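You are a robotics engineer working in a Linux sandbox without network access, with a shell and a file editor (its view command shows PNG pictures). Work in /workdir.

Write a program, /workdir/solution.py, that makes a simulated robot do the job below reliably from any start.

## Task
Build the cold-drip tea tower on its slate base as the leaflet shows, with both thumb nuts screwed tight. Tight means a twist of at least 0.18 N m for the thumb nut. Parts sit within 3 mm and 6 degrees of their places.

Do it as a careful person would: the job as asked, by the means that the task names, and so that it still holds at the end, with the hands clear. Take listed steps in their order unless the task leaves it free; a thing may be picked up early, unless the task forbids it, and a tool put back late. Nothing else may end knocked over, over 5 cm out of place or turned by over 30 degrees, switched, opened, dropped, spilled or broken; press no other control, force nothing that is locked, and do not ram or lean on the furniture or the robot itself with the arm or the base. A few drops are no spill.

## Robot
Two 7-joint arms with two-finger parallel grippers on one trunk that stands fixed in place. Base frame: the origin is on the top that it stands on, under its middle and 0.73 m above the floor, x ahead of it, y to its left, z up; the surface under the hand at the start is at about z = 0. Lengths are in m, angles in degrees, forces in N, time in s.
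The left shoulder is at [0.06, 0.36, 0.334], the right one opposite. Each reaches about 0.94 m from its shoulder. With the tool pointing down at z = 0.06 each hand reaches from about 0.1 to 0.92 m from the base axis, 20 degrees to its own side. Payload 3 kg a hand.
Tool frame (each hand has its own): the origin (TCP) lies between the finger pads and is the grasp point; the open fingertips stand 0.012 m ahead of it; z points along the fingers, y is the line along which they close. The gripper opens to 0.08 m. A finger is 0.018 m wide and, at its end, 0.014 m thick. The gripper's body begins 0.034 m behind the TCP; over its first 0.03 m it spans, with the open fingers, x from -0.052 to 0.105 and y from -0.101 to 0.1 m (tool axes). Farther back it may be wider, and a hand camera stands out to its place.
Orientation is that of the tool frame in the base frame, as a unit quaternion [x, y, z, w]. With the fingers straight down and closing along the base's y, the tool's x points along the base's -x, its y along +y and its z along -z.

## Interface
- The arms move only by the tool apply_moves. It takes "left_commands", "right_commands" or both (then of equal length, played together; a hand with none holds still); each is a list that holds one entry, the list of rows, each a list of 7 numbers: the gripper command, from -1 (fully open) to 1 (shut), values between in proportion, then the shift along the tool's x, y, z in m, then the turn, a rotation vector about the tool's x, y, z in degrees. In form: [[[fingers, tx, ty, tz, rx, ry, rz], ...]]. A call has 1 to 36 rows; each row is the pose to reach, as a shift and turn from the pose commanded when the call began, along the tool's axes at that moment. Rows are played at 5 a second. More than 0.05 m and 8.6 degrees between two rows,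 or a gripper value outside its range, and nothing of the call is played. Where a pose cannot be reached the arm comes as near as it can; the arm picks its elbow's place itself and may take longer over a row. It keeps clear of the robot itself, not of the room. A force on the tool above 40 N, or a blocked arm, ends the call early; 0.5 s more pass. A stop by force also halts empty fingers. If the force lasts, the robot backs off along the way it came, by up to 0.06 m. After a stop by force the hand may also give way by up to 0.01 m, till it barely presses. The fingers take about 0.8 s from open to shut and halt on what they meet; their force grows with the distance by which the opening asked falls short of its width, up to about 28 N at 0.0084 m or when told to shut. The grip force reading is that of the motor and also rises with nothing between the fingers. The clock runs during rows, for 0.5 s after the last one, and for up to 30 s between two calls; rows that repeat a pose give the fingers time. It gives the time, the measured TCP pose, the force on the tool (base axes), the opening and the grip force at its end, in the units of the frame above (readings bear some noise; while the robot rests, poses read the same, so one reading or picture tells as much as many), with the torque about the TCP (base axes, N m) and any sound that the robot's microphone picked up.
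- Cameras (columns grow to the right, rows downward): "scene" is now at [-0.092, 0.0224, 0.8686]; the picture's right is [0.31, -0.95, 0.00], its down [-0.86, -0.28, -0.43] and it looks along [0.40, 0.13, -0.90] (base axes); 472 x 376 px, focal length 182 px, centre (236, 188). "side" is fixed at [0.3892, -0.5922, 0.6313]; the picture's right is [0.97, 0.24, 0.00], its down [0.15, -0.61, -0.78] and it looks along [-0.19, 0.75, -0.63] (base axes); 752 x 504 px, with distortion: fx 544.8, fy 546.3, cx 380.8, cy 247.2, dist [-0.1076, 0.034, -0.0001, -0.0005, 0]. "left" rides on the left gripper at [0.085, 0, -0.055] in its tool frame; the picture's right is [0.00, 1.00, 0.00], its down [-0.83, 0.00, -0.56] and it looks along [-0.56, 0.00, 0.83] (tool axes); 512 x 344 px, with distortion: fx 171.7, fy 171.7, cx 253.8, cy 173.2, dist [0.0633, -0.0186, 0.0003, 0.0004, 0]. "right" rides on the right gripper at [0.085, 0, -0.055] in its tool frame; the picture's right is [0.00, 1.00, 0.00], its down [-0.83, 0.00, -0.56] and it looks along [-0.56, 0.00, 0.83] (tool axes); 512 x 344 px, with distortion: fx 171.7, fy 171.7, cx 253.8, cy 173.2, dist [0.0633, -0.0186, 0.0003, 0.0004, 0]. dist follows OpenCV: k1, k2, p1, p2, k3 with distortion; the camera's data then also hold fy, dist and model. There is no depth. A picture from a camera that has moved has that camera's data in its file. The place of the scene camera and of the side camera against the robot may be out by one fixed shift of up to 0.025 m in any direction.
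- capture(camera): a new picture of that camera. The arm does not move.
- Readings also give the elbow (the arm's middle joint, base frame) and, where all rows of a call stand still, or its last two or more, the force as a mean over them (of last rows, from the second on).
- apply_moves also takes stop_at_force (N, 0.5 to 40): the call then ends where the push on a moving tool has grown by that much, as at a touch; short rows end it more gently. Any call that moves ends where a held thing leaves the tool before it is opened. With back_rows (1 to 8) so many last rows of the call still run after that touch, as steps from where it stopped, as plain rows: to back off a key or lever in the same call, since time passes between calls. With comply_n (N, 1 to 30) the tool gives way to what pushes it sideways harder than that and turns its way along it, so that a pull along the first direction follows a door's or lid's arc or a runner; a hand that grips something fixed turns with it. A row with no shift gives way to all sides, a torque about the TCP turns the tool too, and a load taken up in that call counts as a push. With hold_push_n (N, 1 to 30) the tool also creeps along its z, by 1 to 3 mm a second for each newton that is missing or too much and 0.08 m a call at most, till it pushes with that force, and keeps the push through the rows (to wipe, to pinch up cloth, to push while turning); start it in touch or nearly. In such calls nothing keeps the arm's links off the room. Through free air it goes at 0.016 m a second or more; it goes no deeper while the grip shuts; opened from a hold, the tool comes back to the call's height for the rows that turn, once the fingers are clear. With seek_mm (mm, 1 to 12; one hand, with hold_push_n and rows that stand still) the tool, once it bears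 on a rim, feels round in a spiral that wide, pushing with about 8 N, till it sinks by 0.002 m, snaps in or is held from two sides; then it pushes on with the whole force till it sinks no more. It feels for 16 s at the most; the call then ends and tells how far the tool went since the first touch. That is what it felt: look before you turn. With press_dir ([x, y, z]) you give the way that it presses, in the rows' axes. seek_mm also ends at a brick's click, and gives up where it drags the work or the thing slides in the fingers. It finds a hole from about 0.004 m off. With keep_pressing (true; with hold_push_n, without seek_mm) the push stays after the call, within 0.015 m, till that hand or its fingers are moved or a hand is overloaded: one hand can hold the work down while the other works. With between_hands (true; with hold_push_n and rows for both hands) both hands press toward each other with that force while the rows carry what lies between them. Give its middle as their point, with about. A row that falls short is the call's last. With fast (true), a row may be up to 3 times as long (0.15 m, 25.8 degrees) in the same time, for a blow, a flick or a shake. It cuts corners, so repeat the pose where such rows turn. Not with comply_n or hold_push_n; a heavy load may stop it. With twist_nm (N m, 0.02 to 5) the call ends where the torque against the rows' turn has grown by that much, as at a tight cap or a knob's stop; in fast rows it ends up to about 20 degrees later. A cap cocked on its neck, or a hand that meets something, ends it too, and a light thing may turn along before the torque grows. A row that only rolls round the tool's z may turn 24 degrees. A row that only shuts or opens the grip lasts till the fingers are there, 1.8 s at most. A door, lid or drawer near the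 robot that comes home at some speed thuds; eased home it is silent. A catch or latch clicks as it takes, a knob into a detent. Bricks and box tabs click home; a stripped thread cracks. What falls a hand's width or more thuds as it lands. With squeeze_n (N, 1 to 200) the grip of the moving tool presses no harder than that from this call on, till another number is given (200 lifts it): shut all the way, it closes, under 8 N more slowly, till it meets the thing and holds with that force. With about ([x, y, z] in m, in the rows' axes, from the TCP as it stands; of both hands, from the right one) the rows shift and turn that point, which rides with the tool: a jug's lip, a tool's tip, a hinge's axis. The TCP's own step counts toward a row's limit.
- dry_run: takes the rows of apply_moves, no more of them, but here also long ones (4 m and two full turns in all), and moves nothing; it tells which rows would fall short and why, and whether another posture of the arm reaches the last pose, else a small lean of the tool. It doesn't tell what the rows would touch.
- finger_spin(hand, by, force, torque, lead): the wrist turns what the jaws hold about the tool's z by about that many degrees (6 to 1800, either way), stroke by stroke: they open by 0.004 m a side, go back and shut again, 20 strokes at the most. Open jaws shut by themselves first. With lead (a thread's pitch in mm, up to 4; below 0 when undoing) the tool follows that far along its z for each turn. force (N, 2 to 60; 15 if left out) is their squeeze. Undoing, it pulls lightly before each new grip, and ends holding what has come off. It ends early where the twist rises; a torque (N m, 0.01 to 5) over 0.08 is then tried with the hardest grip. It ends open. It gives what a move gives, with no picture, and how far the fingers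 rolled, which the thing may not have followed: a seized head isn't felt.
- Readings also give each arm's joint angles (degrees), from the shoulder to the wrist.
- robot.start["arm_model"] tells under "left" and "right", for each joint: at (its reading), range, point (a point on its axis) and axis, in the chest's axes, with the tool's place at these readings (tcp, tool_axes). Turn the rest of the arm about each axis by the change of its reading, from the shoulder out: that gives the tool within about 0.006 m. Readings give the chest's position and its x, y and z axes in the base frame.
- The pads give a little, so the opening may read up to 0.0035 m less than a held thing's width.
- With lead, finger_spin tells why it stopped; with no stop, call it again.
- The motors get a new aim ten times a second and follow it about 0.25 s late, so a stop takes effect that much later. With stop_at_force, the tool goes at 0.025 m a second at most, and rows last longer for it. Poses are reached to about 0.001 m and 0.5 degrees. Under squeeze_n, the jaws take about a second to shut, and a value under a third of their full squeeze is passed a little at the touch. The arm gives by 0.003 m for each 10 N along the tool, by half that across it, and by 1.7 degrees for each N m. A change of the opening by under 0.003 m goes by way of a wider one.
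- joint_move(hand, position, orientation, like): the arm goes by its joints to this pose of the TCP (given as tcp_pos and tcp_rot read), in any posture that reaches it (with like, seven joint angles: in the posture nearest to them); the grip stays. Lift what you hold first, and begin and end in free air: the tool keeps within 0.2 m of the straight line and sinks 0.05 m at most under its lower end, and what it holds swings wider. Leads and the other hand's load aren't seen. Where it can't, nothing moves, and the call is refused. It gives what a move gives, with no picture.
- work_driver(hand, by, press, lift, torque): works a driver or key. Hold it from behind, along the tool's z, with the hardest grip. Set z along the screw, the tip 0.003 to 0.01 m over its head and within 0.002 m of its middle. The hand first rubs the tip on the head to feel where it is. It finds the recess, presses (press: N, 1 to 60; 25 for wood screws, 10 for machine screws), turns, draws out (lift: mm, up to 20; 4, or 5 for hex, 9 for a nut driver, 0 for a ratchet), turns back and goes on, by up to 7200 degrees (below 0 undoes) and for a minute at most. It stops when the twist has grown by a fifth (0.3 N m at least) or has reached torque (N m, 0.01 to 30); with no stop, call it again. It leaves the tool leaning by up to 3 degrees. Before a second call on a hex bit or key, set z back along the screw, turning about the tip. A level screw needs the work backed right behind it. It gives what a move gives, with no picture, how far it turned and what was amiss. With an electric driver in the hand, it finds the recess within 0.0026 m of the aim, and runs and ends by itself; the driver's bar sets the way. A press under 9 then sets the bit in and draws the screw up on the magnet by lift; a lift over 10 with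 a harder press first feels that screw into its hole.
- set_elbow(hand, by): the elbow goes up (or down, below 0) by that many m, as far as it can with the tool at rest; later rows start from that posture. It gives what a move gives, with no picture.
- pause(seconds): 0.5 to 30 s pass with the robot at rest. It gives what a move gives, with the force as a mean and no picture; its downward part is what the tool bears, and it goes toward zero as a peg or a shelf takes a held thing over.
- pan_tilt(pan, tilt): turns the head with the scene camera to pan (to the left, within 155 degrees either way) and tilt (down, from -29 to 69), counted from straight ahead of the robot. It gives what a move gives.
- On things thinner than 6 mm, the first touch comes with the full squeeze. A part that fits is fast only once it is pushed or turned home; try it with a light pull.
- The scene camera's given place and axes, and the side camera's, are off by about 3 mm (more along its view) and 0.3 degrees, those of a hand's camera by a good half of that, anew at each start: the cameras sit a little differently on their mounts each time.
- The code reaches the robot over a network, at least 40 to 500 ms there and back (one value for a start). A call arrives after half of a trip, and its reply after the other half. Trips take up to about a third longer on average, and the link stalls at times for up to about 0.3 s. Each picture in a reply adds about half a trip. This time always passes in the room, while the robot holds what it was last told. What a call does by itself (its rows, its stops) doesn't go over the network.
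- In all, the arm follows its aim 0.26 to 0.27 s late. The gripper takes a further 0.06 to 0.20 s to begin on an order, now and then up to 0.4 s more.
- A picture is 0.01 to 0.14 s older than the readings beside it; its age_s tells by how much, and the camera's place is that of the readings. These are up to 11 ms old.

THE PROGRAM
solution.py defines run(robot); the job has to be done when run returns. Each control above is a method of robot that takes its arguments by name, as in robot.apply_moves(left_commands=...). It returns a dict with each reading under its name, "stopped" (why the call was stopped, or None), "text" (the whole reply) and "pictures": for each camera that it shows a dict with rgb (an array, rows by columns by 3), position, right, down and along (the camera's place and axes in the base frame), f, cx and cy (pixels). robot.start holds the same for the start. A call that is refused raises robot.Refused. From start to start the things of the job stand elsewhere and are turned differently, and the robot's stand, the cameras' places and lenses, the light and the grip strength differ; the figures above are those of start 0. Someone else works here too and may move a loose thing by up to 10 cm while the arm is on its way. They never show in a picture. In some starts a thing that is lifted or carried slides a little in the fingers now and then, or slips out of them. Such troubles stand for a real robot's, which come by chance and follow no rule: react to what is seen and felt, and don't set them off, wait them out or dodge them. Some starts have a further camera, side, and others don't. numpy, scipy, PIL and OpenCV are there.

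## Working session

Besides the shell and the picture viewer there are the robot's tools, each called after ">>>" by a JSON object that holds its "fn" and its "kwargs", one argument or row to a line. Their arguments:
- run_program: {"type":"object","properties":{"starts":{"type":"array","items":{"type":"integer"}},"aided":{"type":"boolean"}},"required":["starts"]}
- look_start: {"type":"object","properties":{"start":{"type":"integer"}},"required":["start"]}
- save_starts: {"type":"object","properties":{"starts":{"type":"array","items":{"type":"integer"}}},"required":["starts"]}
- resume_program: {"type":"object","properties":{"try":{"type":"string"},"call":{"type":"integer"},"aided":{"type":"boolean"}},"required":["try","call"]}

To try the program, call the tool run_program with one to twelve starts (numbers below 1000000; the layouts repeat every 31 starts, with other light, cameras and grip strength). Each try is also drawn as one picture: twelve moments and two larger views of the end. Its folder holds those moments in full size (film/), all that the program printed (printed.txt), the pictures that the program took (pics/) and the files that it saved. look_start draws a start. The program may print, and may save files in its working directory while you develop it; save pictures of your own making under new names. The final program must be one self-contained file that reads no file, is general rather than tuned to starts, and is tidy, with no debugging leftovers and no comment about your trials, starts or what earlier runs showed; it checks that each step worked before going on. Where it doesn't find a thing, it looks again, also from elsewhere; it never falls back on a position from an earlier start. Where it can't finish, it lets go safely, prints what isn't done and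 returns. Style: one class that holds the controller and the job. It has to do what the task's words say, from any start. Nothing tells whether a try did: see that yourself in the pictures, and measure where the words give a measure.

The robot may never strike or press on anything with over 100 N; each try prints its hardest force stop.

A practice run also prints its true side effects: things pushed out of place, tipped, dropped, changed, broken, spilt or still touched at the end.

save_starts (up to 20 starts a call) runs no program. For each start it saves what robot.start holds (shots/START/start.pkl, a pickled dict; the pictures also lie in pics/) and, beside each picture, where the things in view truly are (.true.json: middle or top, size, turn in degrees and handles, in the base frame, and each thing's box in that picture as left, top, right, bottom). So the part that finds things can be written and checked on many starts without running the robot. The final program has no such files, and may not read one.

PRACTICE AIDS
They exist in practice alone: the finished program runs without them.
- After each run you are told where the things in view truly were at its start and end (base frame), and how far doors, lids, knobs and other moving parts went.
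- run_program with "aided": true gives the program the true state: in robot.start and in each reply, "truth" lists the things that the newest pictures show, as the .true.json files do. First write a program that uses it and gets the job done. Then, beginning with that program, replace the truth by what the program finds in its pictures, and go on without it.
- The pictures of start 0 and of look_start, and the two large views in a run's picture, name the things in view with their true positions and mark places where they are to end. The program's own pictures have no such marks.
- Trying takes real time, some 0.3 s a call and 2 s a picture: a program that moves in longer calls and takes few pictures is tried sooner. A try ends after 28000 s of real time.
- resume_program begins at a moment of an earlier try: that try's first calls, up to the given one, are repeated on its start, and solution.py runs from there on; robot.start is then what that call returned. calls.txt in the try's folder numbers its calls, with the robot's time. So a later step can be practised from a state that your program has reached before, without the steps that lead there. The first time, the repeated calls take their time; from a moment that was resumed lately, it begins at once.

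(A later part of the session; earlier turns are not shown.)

```bash
cd /workdir && cat src/d_motion.py
```

```text
    # ------------------------------------------------------------------ kinematics

    @staticmethod
    def turn(axis, angle):
        """Rotation matrices about y or z, for any array of angles in radians."""
        c, s = np.cos(angle), np.sin(angle)
        o, l = np.zeros_like(c), np.ones_like(c)
        rows = (c, -s, o, s, c, o, o, o, l) if axis == "z" else (c, o, s, o, l, o, -s, o, c)
        return np.stack(rows, -1).reshape(np.shape(angle) + (3, 3))

    def attitude(self, yaw, lean=0.0):
        """The tool pointing down, turned by yaw; a positive lean raises its camera."""
        yaw, lean = np.broadcast_arrays(np.radians(yaw), np.radians(lean))
        return self.turn("z", yaw) @ self.turn("y", np.pi + lean)

    @staticmethod
    def yaw_and_lean(rot):
        return np.degrees(np.arctan2(-rot[0, 1], rot[1, 1])), np.degrees(np.arctan2(rot[2, 0], -rot[2, 2]))

    @staticmethod
    def bearing(hand, point):
        offset = np.asarray(point)[..., :2] - SHOULDER[hand][:2]
        return np.degrees(np.arctan2(offset[..., 1], offset[..., 0]))

    def twist(self, hand, point, yaw):
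        """The yaw counted from the arm's own direction, within the range of the last joint."""
        middle = -45 * SIDE[hand]
        return (yaw - self.bearing(hand, point) - middle + 180) % 360 - 180 + middle

    def frames(self, hand, joints):
        """Origins (n, 7, 3) and axes (n, 7, 3, 3) of the links for n postures."""
        origin = np.tile(SHOULDER[hand], (len(joints), 1))
        axes = np.tile(np.eye(3), (len(joints), 1, 1))
        origins, rotations = [], []
        for i, link in enumerate(LINKS):
            origin = origin + axes @ link
            axes = axes @ (self.turn("y", joints[:, i]) if i % 2 else self.turn("z", -SIDE[hand] * joints[:, i]))
            origins.append(origin)
            rotations.append(axes)
        return np.stack(origins, 1), np.stack(rotations, 1)

    def solve(self, hand, joints, points, rots, rounds):
        """The postures nearest to the given ones that reach the poses, and their room to the joint limits."""
        low, high = self.limits.T
        for _ in range(rounds + 1):
            origins, axes = self.frames(hand, joints)
            spin = -SIDE[hand] * axes[:, :, :, 2]
            spin[:, 1::2] = axes[:, 1::2, :, 1]
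            jacobian = np.concatenate([np.cross(spin, origins[:, 6:] - origins), 0.3 * spin], 2)
            error = np.hstack([points - origins[:, 6],
                               0.3 * Rotation.from_matrix(rots @ axes[:, 6].transpose(0, 2, 1)).as_rotvec()])
            for _ in range(2):
                square = jacobian.transpose(0, 2, 1) @ jacobian + 1e-5 * np.eye(6)
                step = (jacobian @ np.linalg.solve(square, error[..., None]))[..., 0]
                held = ((joints <= low) & (step < 0)) | ((joints >= high) & (step > 0))
                if not held.any():
                    break
                jacobian[held] = 0
            joints = np.clip(joints + step / np.maximum(1, np.abs(step).max(1, keepdims=True) / 0.4), low, high)
        room = np.degrees(np.minimum(joints - low, high - joints))
        room[:, 3] = np.minimum(room[:, 3], np.degrees(joints[:, 3]) - 40)
        return joints, np.where(np.linalg.norm(error, axis=1) < 0.002, room.min(1), -90.0)

    def posture(self, hand, points, yaws, leans):
        """Elbow-up postures for the poses, and their room to the joint limits in degrees."""
        seed = np.tile([0.0, 10, 0, 130, 0, 40, 0], (len(points), 1))
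        seed[:, 0] = -SIDE[hand] * self.bearing(hand, points)
        seed[:, 6] = SIDE[hand] * self.twist(hand, points, yaws)
        rots = self.attitude(yaws, leans)
        joints, room = self.solve(hand, np.radians(seed), points, rots, 14)
        for who, point, rot in self.barred:
            room[(who == hand) & (np.linalg.norm((points - point)[:, :2], axis=1) < 0.03) & ((rots * rot).sum((1, 2)) > 2.9)] = -90
        return joints, room

    # ------------------------------------------------------------------ clearance

    def balls(self, hand, joints, opening, load=None):
        """Centres (n, m, 3) and radii (m) of the balls that cover the arm and its load."""
        rows = ARM_BALLS + [(6, 0, s * (opening / 2 + y), z, r) for s in (-1, 1) for y, z, r in FINGER_BALLS]
        rows = np.vstack([np.multiply(rows, (1, 1, -SIDE[hand], 1, 1)), *((6, *ball) for ball in load or [])])
        origins, axes = self.frames(hand, joints)
        link = rows[:, 0].astype(int)
        return origins[:, link] + np.einsum("nmij,mj->nmi", axes[:, link], rows[:, 1:4]), rows[:, 4]

    @staticmethod
    def distance(points, solids):
        """Distance from points to the nearest upright solid (x, y, yaw, half x, half y, rounding, foot, top)."""
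        nearest = np.full(points.shape[:-1], np.inf)
        for x, y, yaw, half_x, half_y, rounding, foot, top in solids:
            dx, dy = points[..., 0] - x, points[..., 1] - y
            if half_x or half_y:
                c, s = np.cos(np.radians(yaw)), np.sin(np.radians(yaw))
                dx, dy = np.abs(c * dx + s * dy) - half_x, np.abs(c * dy - s * dx) - half_y
                across = np.hypot(np.maximum(dx, 0), np.maximum(dy, 0)) + np.minimum(np.maximum(dx, dy), 0) - rounding
            else:
                across = np.hypot(dx, dy) - rounding
            along = np.maximum(foot - points[..., 2], points[..., 2] - top)
            outside = np.hypot(np.maximum(across, 0), np.maximum(along, 0))
            nearest = np.minimum(nearest, outside + np.minimum(np.maximum(across, along), 0))
        return nearest

    @staticmethod
    def stand():
        """The mast and the arms' feet, with the room that the robot keeps round them."""
        solids = [(0, 0, 0, 0, 0, .055, 0, .09), (-.02, 0, 0, .09, .03, 0, .08, .11)]
        solids += [(-0.15 * (z + .075), 0, 0, 0, 0, .025 if z < .34 else .008, z, z + .05) for z in np.arange(.1, .8, .05)]
        for x, y, _ in SHOULDER.values():
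            solids += [(x, y, 0, 0, 0, .064, 0, .3), (x - .085, y, 0, .07, .095, 0, 0, .03), (x - .07, y, 0, .07, .07, 0, 0, .13),
                       (x, y, 0, 0, 0, .096, .03, .14), (x, y, 0, 0, 0, .072, 0, .06)]
        return solids

    def robot_solids(self, hand, other_joints=None):
        """The stand and the other arm."""
        other = HANDS[hand == "left"]
        centres, radii = self.balls(other, self.joints(other)[None] if other_joints is None else other_joints, 0.08)
        return self.stand() + [(x, y, 0, 0, 0, r, z - .8 * r, z + .8 * r) for (x, y, z), r in zip(centres[0], radii) if r > .024]

    def clearance(self, hand, joints, solids, opening, load=None):
        """For each posture, the gap between the moving arm and the solids, the table or its own shoulder."""
        centres, radii = self.balls(hand, joints, opening, load)
        arm, fingers = slice(len(ARM_BALLS)), slice(len(ARM_BALLS), len(ARM_BALLS) + 2 * len(FINGER_BALLS))
        gaps = self.distance(centres[:, 4:], solids) - radii[4:]
        table = centres[:, arm, 2] - radii[arm]
        own = np.linalg.norm(centres[:, 8:, None] - centres[:, None, :4], axis=3) - radii[8:, None] - radii[:4] + 0.03
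        # The robot keeps its fingers further from its stand than the rest of the hand.
        kept = 0.5 * (self.distance(centres[:, fingers], self.stand()) - radii[fingers])
        return np.hstack([gaps, table, own.min(2), kept]).min(1)

    # ------------------------------------------------------------------ moving

    def call(self, control, **arguments):
        reply = getattr(self.robot, control)(**arguments)
        self.state.update(reply)
        return reply

    def pose(self, hand):
        return np.array(self.state[hand + "_tcp_pos"]), Rotation.from_quat(self.state[hand + "_tcp_rot"]).as_matrix()

    def joints(self, hand):
        return np.radians(self.state[hand + "_joint angles"])

    def play(self, hand, poses, **options):
        """Moves the tool through the poses, one row each; returns why it was stopped, or None.

        Rows count from the pose last ordered, which the arm meets only to about a millimetre, so that pose is kept.
        """
        grip = float(np.clip(1 - self.opening[hand] / 0.04, -1, 1))
        for first in range(0, len(poses), 36):
            point, rot = self.order[hand]
            part = poses[first:first + 36]
            rows = [[grip, *(rot.T @ (p - point)).tolist(), *Rotation.from_matrix(rot.T @ r).as_rotvec(degrees=True).tolist()]
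                    for p, r in part]
            stopped = self.call("apply_moves", **{hand + "_commands": [rows]}, **options)["stopped"]
            miss = self.gap(self.pose(hand), part[-1])
            self.order[hand] = self.pose(hand) if stopped or miss > 0.0025 or "comply_n" in options else part[-1]
            self.check_grip(hand)
            if stopped or miss > 0.008:
                return stopped or "not there"
        return None

    @staticmethod
    def gap(a, b):
        """How far apart two poses are, with a turn counted as the way of a point 0.1 m off its axis."""
        return max(np.linalg.norm(a[0] - b[0]), 0.1 * Rotation.from_matrix(a[1].T @ b[1]).magnitude())

    def check_grip(self, hand):
        """Notices a part that has left the fingers."""
        if self.held and self.held["hand"] == hand:
            part = self.held["part"]
            if self.state[hand + "_gripper_force"] < 3 or self.state[hand + "_grip_width"] < PARTS[part["kind"]][3] - 0.006:
                self.load[hand] = self.held = None
                self.lose(part, "slipped out of the fingers")

    def line(self, start, end, step):
        """Poses along a straight line, no more than step apart."""
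        turn = Rotation.from_matrix(start[1].T @ end[1]).as_rotvec()
        count = int(max(np.linalg.norm(end[0] - start[0]) / step, np.linalg.norm(turn) / 0.1) + 0.999) or 1
        return [(start[0] + (end[0] - start[0]) * t, start[1] @ Rotation.from_rotvec(turn * t).as_matrix())
                for t in np.arange(1, count + 1) / count]

    def slide(self, hand, point, rot=None, step=0.02, **options):
        end = np.array(point, float), self.order[hand][1] if rot is None else rot
        return self.play(hand, self.line(self.order[hand], end, step), **options)

    def within_reach(self, hand, way):
        """Pushes rows of (radius, bearing, height, twist, lean) out or in till the wrist can follow."""
        way = way.copy()
        twist, lean = np.radians(way[:, 3]), np.radians(way[:, 4])
        out = np.sin(lean) * np.cos(twist)
        flat = np.sqrt(1 - out ** 2)
        rise = way[:, 2] + 0.207 * np.cos(lean) + 0.088 * out * np.cos(lean) / flat - 0.334
        aside = (0.207 + 0.088 * out / flat) * np.sin(lean) * np.sin(twist)
        near, far = (np.sqrt(np.maximum(reach ** 2 - rise ** 2 - aside ** 2, 0.01)) for reach in (0.24, 0.69))
        offset = 0.207 * out - 0.088 * flat
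        way[:, 0] = np.clip(way[:, 0], near - offset, far - offset)
        return way

    def polar(self, hand, point, yaw, lean):
        radius = np.linalg.norm(point[:2] - SHOULDER[hand][:2])
        return np.array([radius, self.bearing(hand, point), point[2], self.twist(hand, point, yaw), lean])

    def sweep(self, hand, corners, step):
        """Poses along arcs round the shoulder through the corners, easing into each."""
        ways = []
        for a, b in zip(corners, corners[1:]):
            change = b - a
            length = np.linalg.norm([change[0], np.radians(change[1]) * max(a[0], b[0]), change[2]])
            angle = np.hypot(change[1] + change[3], change[4])
            if length > 1e-4 or angle > 0.1:
                count = int(1.2 * max(length / step, angle / 7.5)) + 2
                t = np.arange(1, count + 1) / count
                ways.append(a + np.outer(t - 0.19 * np.sin(2 * np.pi * t) / (2 * np.pi), change))
        way = np.vstack(ways) if ways else corners[-1][None]
        way[:-1] = self.within_reach(hand, way[:-1])
        bearing = np.radians(way[:, 1])
        points = np.column_stack([SHOULDER[hand][0] + way[:, 0] * np.cos(bearing),
                                  SHOULDER[hand][1] + way[:, 0] * np.sin(bearing), way[:, 2]])
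        return list(zip(points, self.attitude(way[:, 1] + way[:, 3], way[:, 4])))

    def follow(self, hand, joints, poses):
        """The postures that the arm is expected to pass, or None where it could not follow."""
        passed, least = [], None
        for point, rot in poses:
            joints, room = self.solve(hand, joints.reshape(1, 7), point[None], rot[None], 3)
            least = np.clip(room[0] - 3, -60, 0) if least is None else least
            if room[0] < least:
                return None
            passed.append(joints[0])
        return np.array(passed)

    def route(self, hand, point, yaw, lean, solids):
        """The lowest way over everything to the pose; failing that, the one with the widest gap."""
        start = self.polar(hand, self.order[hand][0], *self.yaw_and_lean(self.order[hand][1]))
        end = self.polar(hand, point, yaw, lean)
        step = 0.028 if self.load[hand] else 0.04
        best, widest = None, -np.inf
        heights = [z for z in np.arange(0.1, 0.5, 0.04) if z > min(start[2], end[2])]
        for radius, height in [(None, None)] + [(radius, z) for radius in (None, 0.33, 0.5, 0.62) for z in heights]:
            corners = [start, end]
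            if height is not None:
                over = np.array(corners)
                over[:, 2] = np.maximum(height, over[:, 2])
                middle = [] if radius is None else [np.array([radius, *corner[1:]]) for corner in over]
                corners = [start, *self.within_reach(hand, np.array([over[0], *middle, over[1]])), end]
            poses = [self.order[hand]]
            for pose in self.sweep(hand, corners, step):
                poses += self.line(poses[-1], pose, 0.044) if self.apart(poses[-1], pose) else [pose]
            joints = self.follow(hand, self.joints(hand), poses)
            if joints is None:
                continue
            gaps = self.clearance(hand, joints, solids, self.opening[hand], self.load[hand])
            points = np.array([p for p, _ in poses])
            away = np.minimum(np.linalg.norm(points - points[0], axis=1) * 0.3 + gaps[0],
                              np.linalg.norm(points - points[-1], axis=1) * 0.3 + gaps[-1])
            tight = gaps < np.minimum(0.025, away - 0.002)
            if not tight.any():
                return poses[1:]
            if gaps[tight].min() > max(widest, min(0.002, gaps[0] - 0.003)):
                best, widest = poses[1:], gaps[tight].min()
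        return best

    @staticmethod
    def apart(a, b):
        return np.linalg.norm(a[0] - b[0]) > 0.045 or Rotation.from_matrix(a[1].T @ b[1]).magnitude() > 0.14
```

```bash
cd /workdir && cat src/e_vision.py
```

```text
    # ------------------------------------------------------------------ pictures

    def project(self, view, points, mount=None):
        """Pixels of points in the base frame, allowing for how the camera sits on its mount."""
        mount = self.mount[view["hand"]] if mount is None else mount
        axes = cv2.Rodrigues(mount[3:])[0] @ np.array([view["right"], view["down"], view["along"]])
        local = (points @ axes.T - (axes @ view["position"] + mount[:3])).astype(points.dtype)
        depth = np.maximum(local[..., 2], 1e-4)
        x, y = local[..., 0] / depth, local[..., 1] / depth
        k1, k2, p1, p2, _ = map(float, view["dist"])
        square = np.minimum(x * x + y * y, 4.4)
        scale = 1 + square * (k1 + k2 * square) + 2 * np.clip(p1 * y + p2 * x, -0.01, 0.01)
        return np.stack([(x * scale + p2 * square) * view["f"] + view["cx"] - 0.5,
                         (y * scale + p1 * square) * view["fy"] + view["cy"] - 0.5], -1)

    @staticmethod
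    def sample(image, pixels):
        """The image's values at an (n, m, 2) array of pixels; zero outside it."""
        return cv2.remap(image, np.clip(pixels, -9, 9999).astype(np.float32), None, cv2.INTER_LINEAR)

    def develop(self, hand, picture, tool, opening):
        """Adds to a picture what the hand leaves free of it and how well each pixel matches each colour."""
        view = dict(picture, hand=hand, tool=tool, rgb=picture["rgb"].astype(np.float32))
        free = np.ones(view["rgb"].shape[:2], np.float32)
        for corners in HAND_HULLS:
            for side in (-1, 1):
                local = np.array([(x * half, side * (y + opening / 2), z) for half, y, z in corners for x in (-1, 1)])
                pixels = self.project(view, tool[0] + local @ tool[1].T)
                cv2.fillConvexPoly(free, cv2.convexHull(np.round(pixels).astype(np.int32)), 0)
        free[int(self.project(view, tool[0] + tool[1] @ PALM_EDGE)[1]):] = 0
        view["free"] = cv2.erode(free, np.ones((3, 3)), borderValue=0)

        logs = np.log(cv2.GaussianBlur(view["rgb"], (0, 0), 0.6) + 6)
        tints = np.dstack([logs[..., 0] - logs[..., 1], logs[..., 2] - logs[..., 1], logs.mean(2)])
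        spots = self.project(view, np.stack(np.meshgrid(np.arange(0, .56, .005), np.arange(-.42, .62, .005), 0.0), -1)[:, :, 0])
        ground = self.sample(tints, spots)[self.sample(view["free"], spots) > 0.9]
        greenish = ground[(ground[:, 0] < -0.03) & (ground[:, 1] < -0.06)]
        tints -= np.median(greenish if len(greenish) > 50 else ground, axis=0)
        groove = cv2.morphologyEx(tints[..., 2], cv2.MORPH_BLACKHAT, np.ones((23, 23)))
        bare = (np.abs(tints[..., 0] - 0.01) < 0.06) & (np.abs(tints[..., 1] + 0.06) < 0.12) & (groove < 0.2) & (free > 0)
        bare = cv2.erode(bare.astype(np.float32), np.ones((3, 3)))[..., None]
        table = cv2.stackBlur(bare * tints, (61, 61)) / (cv2.stackBlur(bare, (61, 61))[..., None] + 0.01)
        red, blue, light = np.moveaxis(tints - table, 2, 0)

        def above(values, low, high):
            return np.clip((values - low) / (high - low), 0, 1)

        neutral = above(blue + 0.5 * red, 0.07, 0.15) * above(red, -0.03, 0.03) * above(red, 0.27, 0.2)
        colours = {
            "wood": above(red, 0.15, 0.3) * above(red + 0.5 * blue, 0.04, 0.14),
            "brass": above(blue, -0.12, -0.3) * above(red, 0.06, 0.14) * above(red + 0.5 * blue, 0.22, 0.12),
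            "cork": above(red, 0.07, 0.15) * above(blue, 0.06, 0) * above(blue, -0.45, -0.3) * above(red, 0.42, 0.32),
            "green": above(red, -0.06, -0.2) * above(blue, 0.04, -0.02),
            "blue": above(blue - red, 0.12, 0.3) * above(red, 0.03, -0.03) * above(blue, 0.02, 0.1),
            "grey": neutral * above(light, 0.1, -0.1),
            "white": neutral * above(light, 0, 0.2),
            "pale": above(red, 0.04, 0.09) * above(red, 0.3, 0.22) * above(blue, -0.06, 0),
            "dark": above(groove, 0.1, 0.6),
            "table": above(np.abs(red), 0.11, 0.06) * above(blue, 0.1, 0.05) * above(blue, -0.3, -0.2),
        }
        colours["solid"] = np.maximum(colours["grey"], np.maximum(colours["brass"], above(light, -0.7, -1.1)))
        view["colours"] = {name: (image * view["free"]).astype(np.float32) for name, image in colours.items()}
        return view

    def likeness(self, loops, views, spots):
        """How much the pictures look like a thing's loops at each of the spots (x, y, yaw)."""
        cos, sin = (f(np.radians(spots[:, 2:])).astype(np.float32) for f in (np.cos, np.sin))
        product, shown = np.ones((len(views), len(spots))), np.ones((len(views), len(spots)))
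        for colour, share, *sizes in loops:
            x, half_x, half_y, radius, height = np.array(sizes[:5]) / 1000
            loop = self.loop(0, half_x, half_y, radius, int(6 + 250 * (radius + half_x + half_y)))
            loop = (loop @ self.turn("y", np.radians(sum(sizes[5:]))).T + (x, 0, height)).astype(np.float32)
            points = np.empty((len(spots), len(loop), 3), np.float32)
            points[..., 0] = spots[:, :1] + cos * loop[:, 0] - sin * loop[:, 1]
            points[..., 1] = spots[:, 1:2] + sin * loop[:, 0] + cos * loop[:, 1]
            points[..., 2] = loop[:, 2]
            for i, view in enumerate(views):
                pixels = self.project(view, points)
                free = self.sample(view["free"], pixels).sum(1)
                mean = self.sample(view["colours"][colour], pixels).sum(1) / (free + 1e-3)
                product[i] *= np.clip(mean / share + (share < 0), 0.04, 1)
                shown[i] = np.minimum(shown[i], (free / len(loop)) ** 2)
        return (np.sqrt(product) * shown).sum(0) / (shown.sum(0) + 0.15)

    def search(self, signs, views, window, avoid=(), count=1):
        """The likeliest spots for a thing in a window (left, right, low y, high y), as (likeness, spot)."""
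        step, yaws, loops = signs
        step /= 1000
        grid = np.stack(np.meshgrid(np.arange(window[0], window[1], step), np.arange(window[2], window[3], step), yaws), -1)
        spots = grid.reshape(-1, 3)
        spots = spots[self.distance(spots * (1, 1, 0) + 0.005 * UP, avoid) > 0.008]
        if not len(spots):
            return []
        # The first loop alone weeds out most spots.
        for tested in (loops[:1], loops):
            scores = np.concatenate([self.likeness(tested, views, part) for part in np.array_split(spots, len(spots) // 3000 + 1)])
            kept = scores >= min(0.25, 0.9 * scores.max())
            spots, scores = spots[kept], scores[kept]
        fine = np.linspace(-1, 1, 7)
        nudges = np.stack(np.meshgrid(fine * step, fine * step, fine * (yaws[1] - yaws[0]) if yaws[1:] else 0), -1).reshape(-1, 3)
        found = []
        for _ in range(count + 3):
            near = spots[np.argmax(scores)] + nudges
            values = self.likeness(loops, views, near)
            spot = np.average(near, axis=0, weights=np.exp(60 * (values - values.max())))
            found.append((values.max(), spot))
            scores[np.linalg.norm(spots[:, :2] - spot[:2], axis=1) < 0.027] = 0
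        return sorted(found, key=lambda item: -item[0])[:count]

    # ------------------------------------------------------------------ outlines

    @staticmethod
    def loop(x, half_x, half_y, radius, count):
        """Evenly spaced points round a rectangle with rounded corners, in the plane z = 0."""
        angle = np.linspace(0.001, 2 * np.pi + 0.001, 241)
        normal = np.column_stack([np.cos(angle), np.sin(angle), 0 * angle])
        path = np.sign(normal) * (half_x, half_y, 0) + radius * normal + (x, 0, 0)
        length = np.r_[0, np.cumsum(np.linalg.norm(np.diff(path, axis=0), axis=1))]
        return np.column_stack([np.interp((np.arange(count) + 0.3) / count * length[-1], length, c) for c in path.T])

    @staticmethod
    def covered(drums, eye, points, before=False):
        """Whether the rays from the eye through the points meet the drums; with before, ahead of the points."""
        feet, tops = drums[:, 4], drums[:, 5]
        levels = np.concatenate([feet + 1e-6, tops - 1e-6, np.arange(feet.min() + 1e-4, tops.max(), 0.0025)])
        rays = points - eye
        # Each ray is tried at those levels, and where it passes nearest to the axis.
        shares = np.column_stack([(levels - eye[2]) / rays[:, 2:], -rays[:, :2] @ eye[:2] / (rays[:, :2] ** 2).sum(1)])
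        xs, ys, zs = (eye[i] + rays[:, i:i + 1] * shares for i in range(3))
        inside = np.zeros(shares.shape, bool)
        for x, half_x, half_y, radius, foot, top in drums[np.argsort(drums[:, 3] < 0, kind="stable")]:
            span = (zs > foot) & (zs < top)
            gap = np.hypot(np.maximum(np.abs(xs[span] - x) - half_x, 0), np.maximum(np.abs(ys[span]) - half_y, 0))
            inside[span] = inside[span] | (gap <= radius) if radius >= 0 else inside[span] & (gap > -radius)
        return (inside & (shares < (0.992 if before else np.inf))).any(1)

    def outline(self, drums, eye):
        """Points on the outline of the drums as seen from the eye, and their outward directions."""
        points, tangents = [], []
        for x, half_x, half_y, radius, foot, top in drums:
            radius = abs(radius)
            rim = self.loop(x, half_x, half_y, radius, int(30 + 1500 * radius + 1000 * (half_x + half_y)))
            along = np.roll(rim, 1, axis=0) - np.roll(rim, -1, axis=0)
            for z in (foot, top):
                points.append(rim + z * UP)
                tangents.append(along)
            away = np.hypot(eye[0] - x, eye[1])
            if away > radius and not half_x:
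                heights = np.arange(foot + 0.002, top, 0.003)
                for angle in np.arctan2(eye[1], eye[0] - x) + np.arccos(radius / away) * np.array([-1, 1]):
                    points.append(np.outer(heights, UP) + (x + radius * np.cos(angle), radius * np.sin(angle), 0))
                    tangents.append(np.tile(UP, (len(heights), 1)))
        points = np.vstack(points)
        across = np.cross(np.vstack(tangents), points - eye)
        across /= np.linalg.norm(across, axis=1, keepdims=True)
        sign = self.covered(drums, eye, points - 3e-4 * across) * 1.0 - self.covered(drums, eye, points + 3e-4 * across)
        return points[sign != 0], (across * sign[:, None])[sign != 0]

    def edges(self, shape, place, view, reach):
        """For the outline of a shape at a place: its points, the edge pixels found near them, normals and weights."""
        steps = np.arange(-reach - 3, reach + 3.1, 0.5)
        eye = place[1].T @ (view["position"] - place[0])
        found = [np.zeros((0, 8))]
        for colour, drums in shape.items():
            points, across = self.outline(np.array(drums) / 1000, eye)
            # The slate's lower edges are lost in its shadow.
            shown = (points[:, 2] > 0.019) | (colour != "grey")
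            for other in shape:
                if other not in (colour, "dark"):
                    shown &= ~self.covered(np.array(shape[other]) / 1000, eye, points, before=True)
            if not shown.any():
                continue
            points, across = points[shown], across[shown]
            pixels = self.project(view, place[0] + points @ place[1].T)
            normals = self.project(view, place[0] + (points + 1e-4 * across) @ place[1].T) - pixels
            normals /= np.linalg.norm(normals, axis=1, keepdims=True) + 1e-9
            lines = pixels[:, None] + steps[:, None] * normals[:, None]
            rgb, match, free = (self.sample(image, lines) for image in (view["rgb"], view["colours"][colour], view["free"]))
            slope = np.linalg.norm(rgb[:, 4:-2] - rgb[:, 2:-4], axis=2) / (rgb.mean((1, 2))[:, None] + 30)
            gate = np.clip(match[:, :-6] - match[:, 6:], 0, 1) * (np.minimum(free[:, :-6], free[:, 6:]) > 0.9)
            offsets = steps[3:-3]
            best = np.argmax(np.minimum(slope, 0.5) * gate * np.exp(-0.5 * (offsets / reach) ** 2), axis=1)
            offset = offsets[best]
            for _ in range(3):
                pull = slope ** 3 * np.exp(-0.5 * ((offsets - offset[:, None]) / 0.9) ** 2) + 1e-12
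                offset = pull @ offsets / pull.sum(1)
            each = np.arange(len(best))
            weight = np.minimum(2 * gate[each, best], 1) * np.minimum(slope[each, best] / 0.15, 1)
            seen = free[:, len(steps) // 2] > 0.9
            found.append(np.column_stack([points, pixels + offset[:, None] * normals, normals, weight])[seen])
        return np.vstack(found)

    def fit(self, shape, place, views, slack, reaches=(5, 2.5, 2), pivot=np.zeros(3), level=False, calibrate=False):
        """Moves a shape, within the slack of each of its six freedoms, till its outline lies on the pictures' edges.

        Returns the place and the share of the outline that was met.  The freedoms count along the shape's own axes,
        or with level along the base frame's.  With calibrate, the cameras' mounts move too.
        """
        spread = np.concatenate([slack, [0.5, 0.5], np.tile(MOUNT_SLACK, 2) * calibrate])
        change = np.zeros(len(spread))

        def shifted(change):
            shift, spin = change[:6].reshape(2, 3) @ (place[1] if level else np.eye(3))
            turn = cv2.Rodrigues(spin)[0]
            return self.joined(place, (shift + pivot - turn @ pivot, turn))

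        def misses(change, edges):
            origin, axes = shifted(change)
            parts = []
            for view, edge in zip(views, edges):
                i = HANDS.index(view["hand"])
                pixels = self.project(view, origin + edge[:, :3] @ axes.T, self.mount[view["hand"]] + change[8 + 6 * i:14 + 6 * i])
                parts.append(((edge[:, 3:5] - pixels) * edge[:, 5:7]).sum(1) - change[6 + i])
            return np.concatenate(parts)

        loose = np.flatnonzero(spread)
        mounts = dict(self.mount)
        for reach in reaches:
            self.mount = {hand: mounts[hand] + change[8 + 6 * i:14 + 6 * i] for i, hand in enumerate(HANDS)}
            edges = [self.edges(shape, shifted(change), view, reach) for view in views]
            self.mount = mounts
            weights = np.concatenate([edge[:, 7] for edge in edges])
            miss = misses(change, edges)
            slopes = np.column_stack([miss - misses(change + 0.01 * spread * (np.arange(len(spread)) == i), edges)
                                      for i in loose]) * 100
            step = np.zeros(len(loose))
            for width in np.geomspace(reach, 0.35 * reach, 5):
                trust = weights / (1 + ((miss - slopes @ step) / width) ** 2) ** 2
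                step = np.linalg.solve((slopes.T * trust) @ slopes + np.eye(len(loose)),
                                       (slopes.T * trust) @ miss - change[loose] / spread[loose])
            change[loose] += step * spread[loose]
        self.mount = {hand: mounts[hand] + change[8 + 6 * i:14 + 6 * i] for i, hand in enumerate(HANDS)}
        met = weights * (np.abs(miss - slopes @ step) < 1)
        return shifted(change), met.sum() / max(len(met), 30)
```

```bash
cd /workdir && cat src/f_world.py
```

```text
    # ------------------------------------------------------------------ what stands where

    def standing(self, spot, foot=0.0):
        """The place (origin, axes) of an upright thing at a spot (x, y, yaw)."""
        return np.array([spot[0], spot[1], foot]), self.turn("z", np.radians(spot[2]))

    def resting(self, kind, tilt, spot):
        """The place of a part that rests on the table at a tilt, with its middle over a spot."""
        axes = self.turn("z", np.radians(spot[2])) @ self.turn("y", np.radians(tilt))
        return np.array([*spot[:2], self.waist(kind, tilt)]) - PARTS[kind][1] / 2 * axes[:, 2], axes

    @staticmethod
    def waist(kind, tilt):
        """The height of a resting part's middle."""
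        return RESTS[kind][tilt][0] / 1000 if tilt else PARTS[kind][1] / 2

    def spot_of(self, place):
        return np.array([*place[0][:2], self.yaw_and_lean(place[1])[0]])

    def seat(self, along):
        """The spot that lies so far along the base from its middle."""
        return self.base + along * self.turn("z", np.radians(self.base[2]))[:, 0]

    def bulk(self, kind, spot, foot=0.0, tilt=0):
        radius, height = PARTS[kind][:2]
        if tilt % 180:
            return [(*spot, max(height / 2, radius), radius, 0, foot, foot + self.waist(kind, tilt) + radius)]
        return [(*spot, 0, 0, radius, foot, foot + height)] + [(*spot, .07, 0, .017, foot, foot + height)] * (kind == "yoke")

    def fixtures(self):
        """The wall, the next table, the leaflet as a stack of slabs, and the base with all that is on it."""
        solids = [(0.3, -1.1, 0, 0.6, 0.5, 0, 0, 0.2), (1.29 if self.leaflet is None else self.leaflet[0] + 0.62, 0, 0, 0.5, 2, 0, 0, 2)]
        if self.leaflet is None:
            return solids + [(.64 + .28 * z, .1, 0, .15 - .28 * z, .45, 0, 0, z + .0265) for z in np.arange(.1, .26, .0265)]
        x, y, yaw = self.leaflet
        solids += [(x + .28 * z, y, yaw, .0965 - .28 * z, .22, 0, 0, z + .0265) for z in np.arange(0, .26, .0265)]
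        if self.base is not None:
            solids += [(*self.base, .1, .06, 0, 0, .02)] + [(*self.seat(along), 0, 0, .004, 0, .139) for along in (-.07, .07)]
            for kind, along, _, foot in self.built:
                solids += self.bulk(kind, self.seat(along), foot)
        return solids

    def top(self):
        """The height of the tallest thing that is known to be near the robot."""
        return max([0.14] + [foot + PARTS[kind][1] for kind, *_, foot in self.built])

    def clutter(self, *but):
        return [solid for part in self.loose if not any(part is other for other in but)
                for solid in self.bulk(part["kind"], part["spot"], 0, part["tilt"])]

    def taken(self, *but):
        """Where a loose part cannot be: the room of all other things."""
        hidden = [(*self.leaflet + (.15, 0, 0), .2, .21, 0, 0, .1), (-.05, 0, 0, .05, 0, .075, 0, .1)]
        return self.stand() + self.fixtures() + self.clutter(*but) + hidden

    def missing(self, kind):
        """How many parts of a kind are neither built in nor known to be on the table."""
        return sum(step[0] == kind for step in STEPS[len(self.built):]) - sum(part["kind"] == kind for part in self.loose)

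    def forget(self, part):
        self.loose = [other for other in self.loose if other is not part]

    def lose(self, part, how):
        """Leaves it to the next survey to find a part that may have fallen over."""
        self.forget(part)
        self.upset.add(part["kind"])
        raise RuntimeError(f"the {part['kind']} {how}")

    def parking(self, hand):
        point = np.array([-0.06, 0.9 * SIDE[hand], 0.36])
        return point, self.bearing(hand, point)

    def surroundings(self, hand, *but):
        """All that the hand could meet while the other one is parked."""
        other = HANDS[hand == "left"]
        point, yaw = self.parking(other)
        parked = self.posture(other, point[None], np.array([yaw]), np.zeros(1))[0]
        return self.robot_solids(hand, parked) + self.fixtures() + self.clutter(*but)

    # ------------------------------------------------------------------ getting about

    def give_up(self, hand, point, rot):
        """Keeps later plans away from a pose that the hand could not get to."""
        self.barred.append((hand, point, rot))
        raise RuntimeError(f"the {hand} hand did not get through")

    def swing(self, hand, point, rot, joints):
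        """Moves by the joints to a pose in a posture; returns whether the robot could."""
        try:
            self.call("joint_move", hand=hand, position=point.tolist(), like=np.degrees(joints).tolist(),
                      orientation=Rotation.from_matrix(rot).as_quat().tolist())
        except self.robot.Refused:
            return False
        self.check_grip(hand)
        return True

    def straighten(self, hand):
        """Brings the elbow back upright in small steps, with the tool at rest."""
        point, rot = self.order[hand]
        yaw, lean = self.yaw_and_lean(rot)
        goal, room = self.posture(hand, point[None], np.array([yaw]), np.array([lean]))
        steps = max(int(np.abs(goal[0] - self.joints(hand)).max() / 0.7 + 0.5), 1) if room[0] > 0 else 0
        for joints in np.linspace(self.joints(hand), goal[0], steps + 1)[1:]:
            if not self.swing(hand, point, rot, joints):
                break
        if self.gap(self.pose(hand), self.order[hand]) > 0.0025:
            self.order[hand] = self.pose(hand)

    def leg(self, hand, point, yaw, lean):
        """Tries to get to the pose over the top of anything that may stand on the table; returns whether it did."""
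        ceiling = 0.14 if self.base is None else 0.08
        solids = self.robot_solids(hand) + self.fixtures() + [(.3, .1, 0, .45, .6, 0, 0, ceiling)]
        way = self.route(hand, point, yaw, lean, solids)
        stopped = self.play(hand, way + way[-1:] * 2) if way else "not there"
        self.note("leg", point, yaw, lean, way and len(way), stopped)
        if stopped not in (None, "not there"):
            raise RuntimeError(f"the {hand} hand was held up: {stopped}")
        if not stopped:
            self.order[hand] = way[-1]
        self.straighten(hand)
        return not stopped

    def come_out(self, hand, point, yaw, lean):
        """Goes to a free place high over the table, on the side of a pose that is hard to get to or away from."""
        bearing = np.clip(self.bearing(hand, point), -55, 55)
        yaw, lean = bearing + self.twist(hand, point, yaw), np.clip(lean, 0, 35)
        point = SHOULDER[hand] + self.turn("z", np.radians(bearing)) @ (0.42, 0, 0.09)
        if not self.leg(hand, point, yaw, lean):
            # From above the tower, the robot may be left to find the way by its joints.
            self.rise(hand, max(0.42 - self.pose(hand)[0][2], 0))
            if self.pose(hand)[0][2] > self.top() + 0.06 + 0.08 * bool(self.held):
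                self.swing(hand, point, self.attitude(yaw, lean), self.posture(hand, point[None], np.array([yaw]), np.array([lean]))[0][0])
                self.order[hand] = self.pose(hand)

    def travel(self, hand, point, yaw, lean=0.0):
        """Goes to the pose, by a detour if need be."""
        start = self.order[hand][0], *self.yaw_and_lean(self.order[hand][1])
        for detour in (None, None, start, (point, yaw, lean)):
            if detour:
                self.come_out(hand, *detour)
            if self.leg(hand, point, yaw, lean):
                return
        self.give_up(hand, point, self.attitude(yaw, lean))

    def park(self, hand):
        point, yaw = self.parking(hand)
        if np.linalg.norm(self.pose(hand)[0] - point) > 0.03:
            self.travel(hand, point, yaw)

    def use(self, hand):
        self.park(HANDS[hand == "left"])

    def settle(self, hand, point, rot):
        """Goes straight to the pose."""
        for _ in range(2):
            stopped = self.slide(hand, point, rot, 0.015)
            if stopped not in (None, "not there"):
                raise RuntimeError(f"the {hand} hand was held up: {stopped}")
            if self.gap(self.pose(hand), (point, rot)) < 0.0025:
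                return
        self.give_up(hand, point, rot)

    def rise(self, hand, by):
        stopped = by and self.slide(hand, self.order[hand][0] + by * UP, step=0.015)
        if stopped and stopped != "not there":
            raise RuntimeError(f"the {hand} hand was held up: {stopped}")

    def grip(self, hand, opening, **options):
        self.opening[hand] = opening
        self.play(hand, [self.order[hand]], **options)

    # ------------------------------------------------------------------ looking

    def view(self, hand):
        picture = self.call("capture", camera=hand)["pictures"][hand]
        return self.develop(hand, picture, self.pose(hand), self.state[hand + "_grip_width"])

    def view_from(self, hand, eye, yaw, lean, target):
        """A list with a picture of the target, from as near to the asked place as the arm can go; empty if it can't."""
        out, swing, leans = (grid.ravel() for grid in np.meshgrid(np.arange(-.15, .16, .05), np.arange(-60, 61, 20),
                                                                  (0, 10, 22, 34, 46)))
        eyes = eye + np.outer(out, self.turn("z", np.radians(self.bearing(hand, eye)))[:, 0])
        rots = self.attitude(yaw + swing, leans)
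        points = eyes - rots @ CAMERA[0]
        rays = (target - eyes) / np.linalg.norm(target - eyes, axis=1, keepdims=True)
        aside = np.degrees(np.arccos(np.clip((rays * (rots @ CAMERA[1])).sum(1), -1, 1)))
        joints, room = self.posture(hand, points, yaw + swing, leans)
        gaps = self.clearance(hand, joints, self.surroundings(hand), 0.08)
        cost = 300 * np.abs(out) + 0.5 * np.abs(swing) + 0.3 * np.abs(leans - lean) + 2 * np.maximum(aside - 26, 0)
        cost[(room < 5) | (gaps < 0.03) | (aside > 40)] = np.inf
        best = np.argmin(cost)
        if np.isinf(cost[best]):
            return []
        self.use(hand)
        self.opening[hand] = 0.08
        dip = max(0.125 - points[best, 2], 0)
        try:
            self.travel(hand, points[best] + dip * UP, yaw + swing[best], leans[best])
        except RuntimeError:
            return []
        self.rise(hand, -dip)
        view = self.view(hand)
        self.rise(hand, dip)
        return [view]

    def overview(self, hand, shift=0.0):
        views = []
        for x, y, yaw in SURVEY[hand]:
            views += self.view_from(hand, np.array([x - shift, y + shift, 0.42]), yaw + 500 * shift, 34, np.array([x, y, 0]))
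        return views

    def close_views(self, target, height):
        """Two pictures of a point from different sides and from that height over it, or else from higher up."""
        views = []
        hands = sorted(HANDS, key=lambda hand: abs(np.linalg.norm((target - SHOULDER[hand])[:2]) - 0.5))
        for z, hand, swing in ((height + more, hand, swing) for more in (0, 0.04, 0.1) for hand in hands for swing in (-50, 50)):
            if len(views) < 2:
                yaw = self.bearing(hand, target) + swing
                views += self.view_from(hand, target + self.turn("z", np.radians(yaw)) @ (-0.35 * z, 0, z), yaw, 10, target)
        return views

    def take_stock(self, views):
        """Looks for the leaflet, the base and the parts that are missing; returns whether all are now known."""
        if self.leaflet is None:
            score, spot = self.search(SIGNS["leaflet"], views, (.45, .8, -.35, .55))[0]
            if score < 0.4:
                return False
            self.leaflet = spot
        if self.base is None:
            score, spot = self.search(SIGNS["base"], views, TABLE, self.stand() + self.fixtures())[0]
            if score < 0.5:
                return False
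            self.base = self.spot_of(self.fit(SHAPES["base"], self.standing(spot), views, FLAT * 5)[0])
        for kind in PARTS:
            decoys = [(*spot, 0, 0, 0.01, 0, 0.01) for what, spot in self.decoys if what == kind]
            for _ in range(self.missing(kind)):
                tilts = [0] + [tilt for tilt in RESTS.get(kind, ()) if kind in self.upset and (kind, tilt) in SIGNS]
                score, spot, tilt = max(((*self.search(self.looks(SIGNS, kind, tilt), views, TABLE, self.taken() + decoys)[0], tilt)
                                         for tilt in tilts), key=lambda item: item[0])
                self.note("stock", kind, tilt, score, spot)
                if score > 0.4:
                    self.loose.append(dict(kind=kind, spot=spot, tilt=tilt, unsure=kind in self.upset))
        return not any(self.missing(kind) for kind in PARTS)

    @staticmethod
    def looks(table, kind, tilt):
        return table.get((kind, tilt), table[kind])

    def survey(self):
        """Looks over the table, and again from elsewhere while something is missing."""
        views = []
        for shift in (0, 0.06, -0.06):
            for hand in HANDS:
                views += self.overview(hand, shift)
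            if views and self.take_stock(views):
                return
            self.decoys = self.decoys if shift == 0 else []
            self.upset |= {kind for kind in PARTS if shift and self.missing(kind)}
        if self.base is None:
            raise RuntimeError("the slate base and the leaflet were not both found")

    def calibrate(self, hand):
        """Learns how the hand's camera sits on its mount, from pictures of the base out of three directions."""
        views, middle = [], np.array([*self.base[:2], 0.02])
        for swing, height, lean in ((-90, 0.28, 10), (0, 0.22, 0), (90, 0.28, 10)):
            yaw = self.bearing(hand, middle) + swing
            views += self.view_from(hand, middle + self.turn("z", np.radians(yaw)) @ (-0.04, 0, height), yaw, lean, middle)
        if views:
            self.find_base(views)
            place, _ = self.fit(SHAPES["base"], self.standing(self.base), views, FLAT + STEADY, calibrate=True)
            self.base = self.spot_of(place)

    def tower(self):
        """The shape of the base with all that is on it."""
        shape = {colour: list(drums) for colour, drums in SHAPES["base"].items()}
        for kind, along, _, level in self.built:
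            for colour, drums in SHAPES[kind].items():
                shape.setdefault(colour, []).extend(np.add(drums, 1000 * np.array([along, 0, 0, 0, level, level])))
        return shape

    def past_load(self, view):
        """The view without what the held part hides."""
        if not self.held:
            return view
        origin, axes = self.joined(view["tool"], self.held["place"])
        free = view["free"].copy()
        for *_, half_x, half_y, radius, foot, top in self.bulk(self.held["part"]["kind"], np.zeros(3)):
            corners = np.vstack([self.loop(0, half_x, half_y, radius + 0.001, 40) + z * UP for z in (foot, top)])
            cv2.fillConvexPoly(free, cv2.convexHull(np.round(self.project(view, origin + corners @ axes.T)).astype(np.int32)), 0)
        return dict(view, free=free)

    def find_base(self, views):
        """Brings the base's spot up to date, also if it has been moved."""
        shape, views = self.tower(), [self.past_load(view) for view in views]
        place, met = self.fit(shape, self.standing(self.base), views, FLAT)
        if met < 0.3:
            x, y, yaw = self.base
            spot = self.search(SIGNS["base"], views, (x - .13, x + .13, y - .13, y + .13))[0][1]
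            spot[2] = yaw + (spot[2] - yaw + 90) % 180 - 90
            other, better = self.fit(shape, self.standing(spot), views, FLAT * 5, (9, 5, 2.5, 2))
            if better > met + 0.1:
                place, met = other, better
        self.note("basemet", met)
        if met < 0.15:
            raise RuntimeError("the base is not where it was")
        self.base = self.spot_of(place)

    def match(self, kind, tilt, spot, views):
        """Fits a part that rests at a tilt near a spot; returns the share of its outline that is met, and its spot."""
        middle, slack = PARTS[kind][1] / 2 * UP, FLAT * (2, 2, 0, 0, 0, 8 if tilt else 2)
        (origin, axes), met = self.fit(self.looks(SHAPES, kind, tilt), self.resting(kind, tilt, spot), views, slack,
                                       pivot=middle, level=True)
        return met, self.spot_of((origin + axes @ middle, axes))

    def find(self, part, views):
        """Brings a loose part's spot up to date; returns whether the pictures show it."""
        kind, tilt, (x, y, yaw) = part["kind"], part["tilt"], part["spot"]
        for reach in (0.012, 0.13):
            found = self.search(self.looks(SIGNS, kind, tilt), views, (x - reach, x + reach, y - reach, y + reach), self.taken(part))
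            fits = []
            for score, spot in found + [(0, part["spot"].copy())]:
                spot[2] = yaw + (spot[2] - yaw + 90) % 180 - 90 if kind == "yoke" else yaw
                fits.append((*self.match(kind, tilt, spot, views), score))
            met, spot, score = max(fits, key=lambda item: item[0] + 0.1 * item[2])
            self.note("seen", kind, reach, met, score)
            if met > (0.25 if score > 0.35 else 0.28 if np.hypot(spot[0] - x, spot[1] - y) < 0.006 else 0.5):
                part["spot"] = spot
                return True
        return False

    def how_it_lies(self, part, views):
        """The best fit of a part at any tilt, as (merit, tilt, spot)."""
        kind, (x, y, _) = part["kind"], part["spot"]
        fits = [(0, 0, part["spot"])]
        for tilt in (0, *RESTS.get(kind, ())):
            signs = self.looks(SIGNS, kind, tilt)
            for score, spot in self.search(signs, views, (x - .07, x + .07, y - .07, y + .07), self.taken(part),
                                           4 if len(signs[1]) > 1 else 1):
                for yaw in range(0, 360, 30) if tilt % 180 and len(signs[1]) == 1 else spot[2:]:
                    met, fitted = self.match(kind, tilt, (*spot[:2], yaw), views)
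                    self.note("lies", kind, tilt, met, score, fitted)
                    fits.append((met * score, tilt, fitted))
        merit, tilt, spot = max(fits, key=lambda item: item[0])
        if kind == "thumb nut" and tilt != 90:
            # Its outline is much the same either way up, but upside down it shows its dark hole.
            rings = np.array([self.loop(0, 0, 0, radius, 16) + (*spot[:2], PARTS[kind][1]) for radius in (0.003, 0.0072)])
            inner, outer = np.prod([self.sample(view["rgb"], self.project(view, rings)).mean((1, 2)) for view in views], axis=0)
            self.note("hole", (inner / outer) ** (1 / len(views)))
            tilt = 180 if inner < 0.58 ** len(views) * outer else 0
        return merit, tilt, spot

    def examine(self, part):
        """Looks closely at a part that may have fallen over."""
        views = self.close_views(np.array([*part["spot"][:2], 0.02]), 0.08 + PARTS[part["kind"]][1])
        if views:
            merit, tilt, spot = self.how_it_lies(part, views)
            if merit < 0.15:
                self.decoys.append((part["kind"], part["spot"]))
                self.lose(part, "is not where it seemed to be")
            part.update(tilt=tilt, spot=spot, unsure=False)
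```

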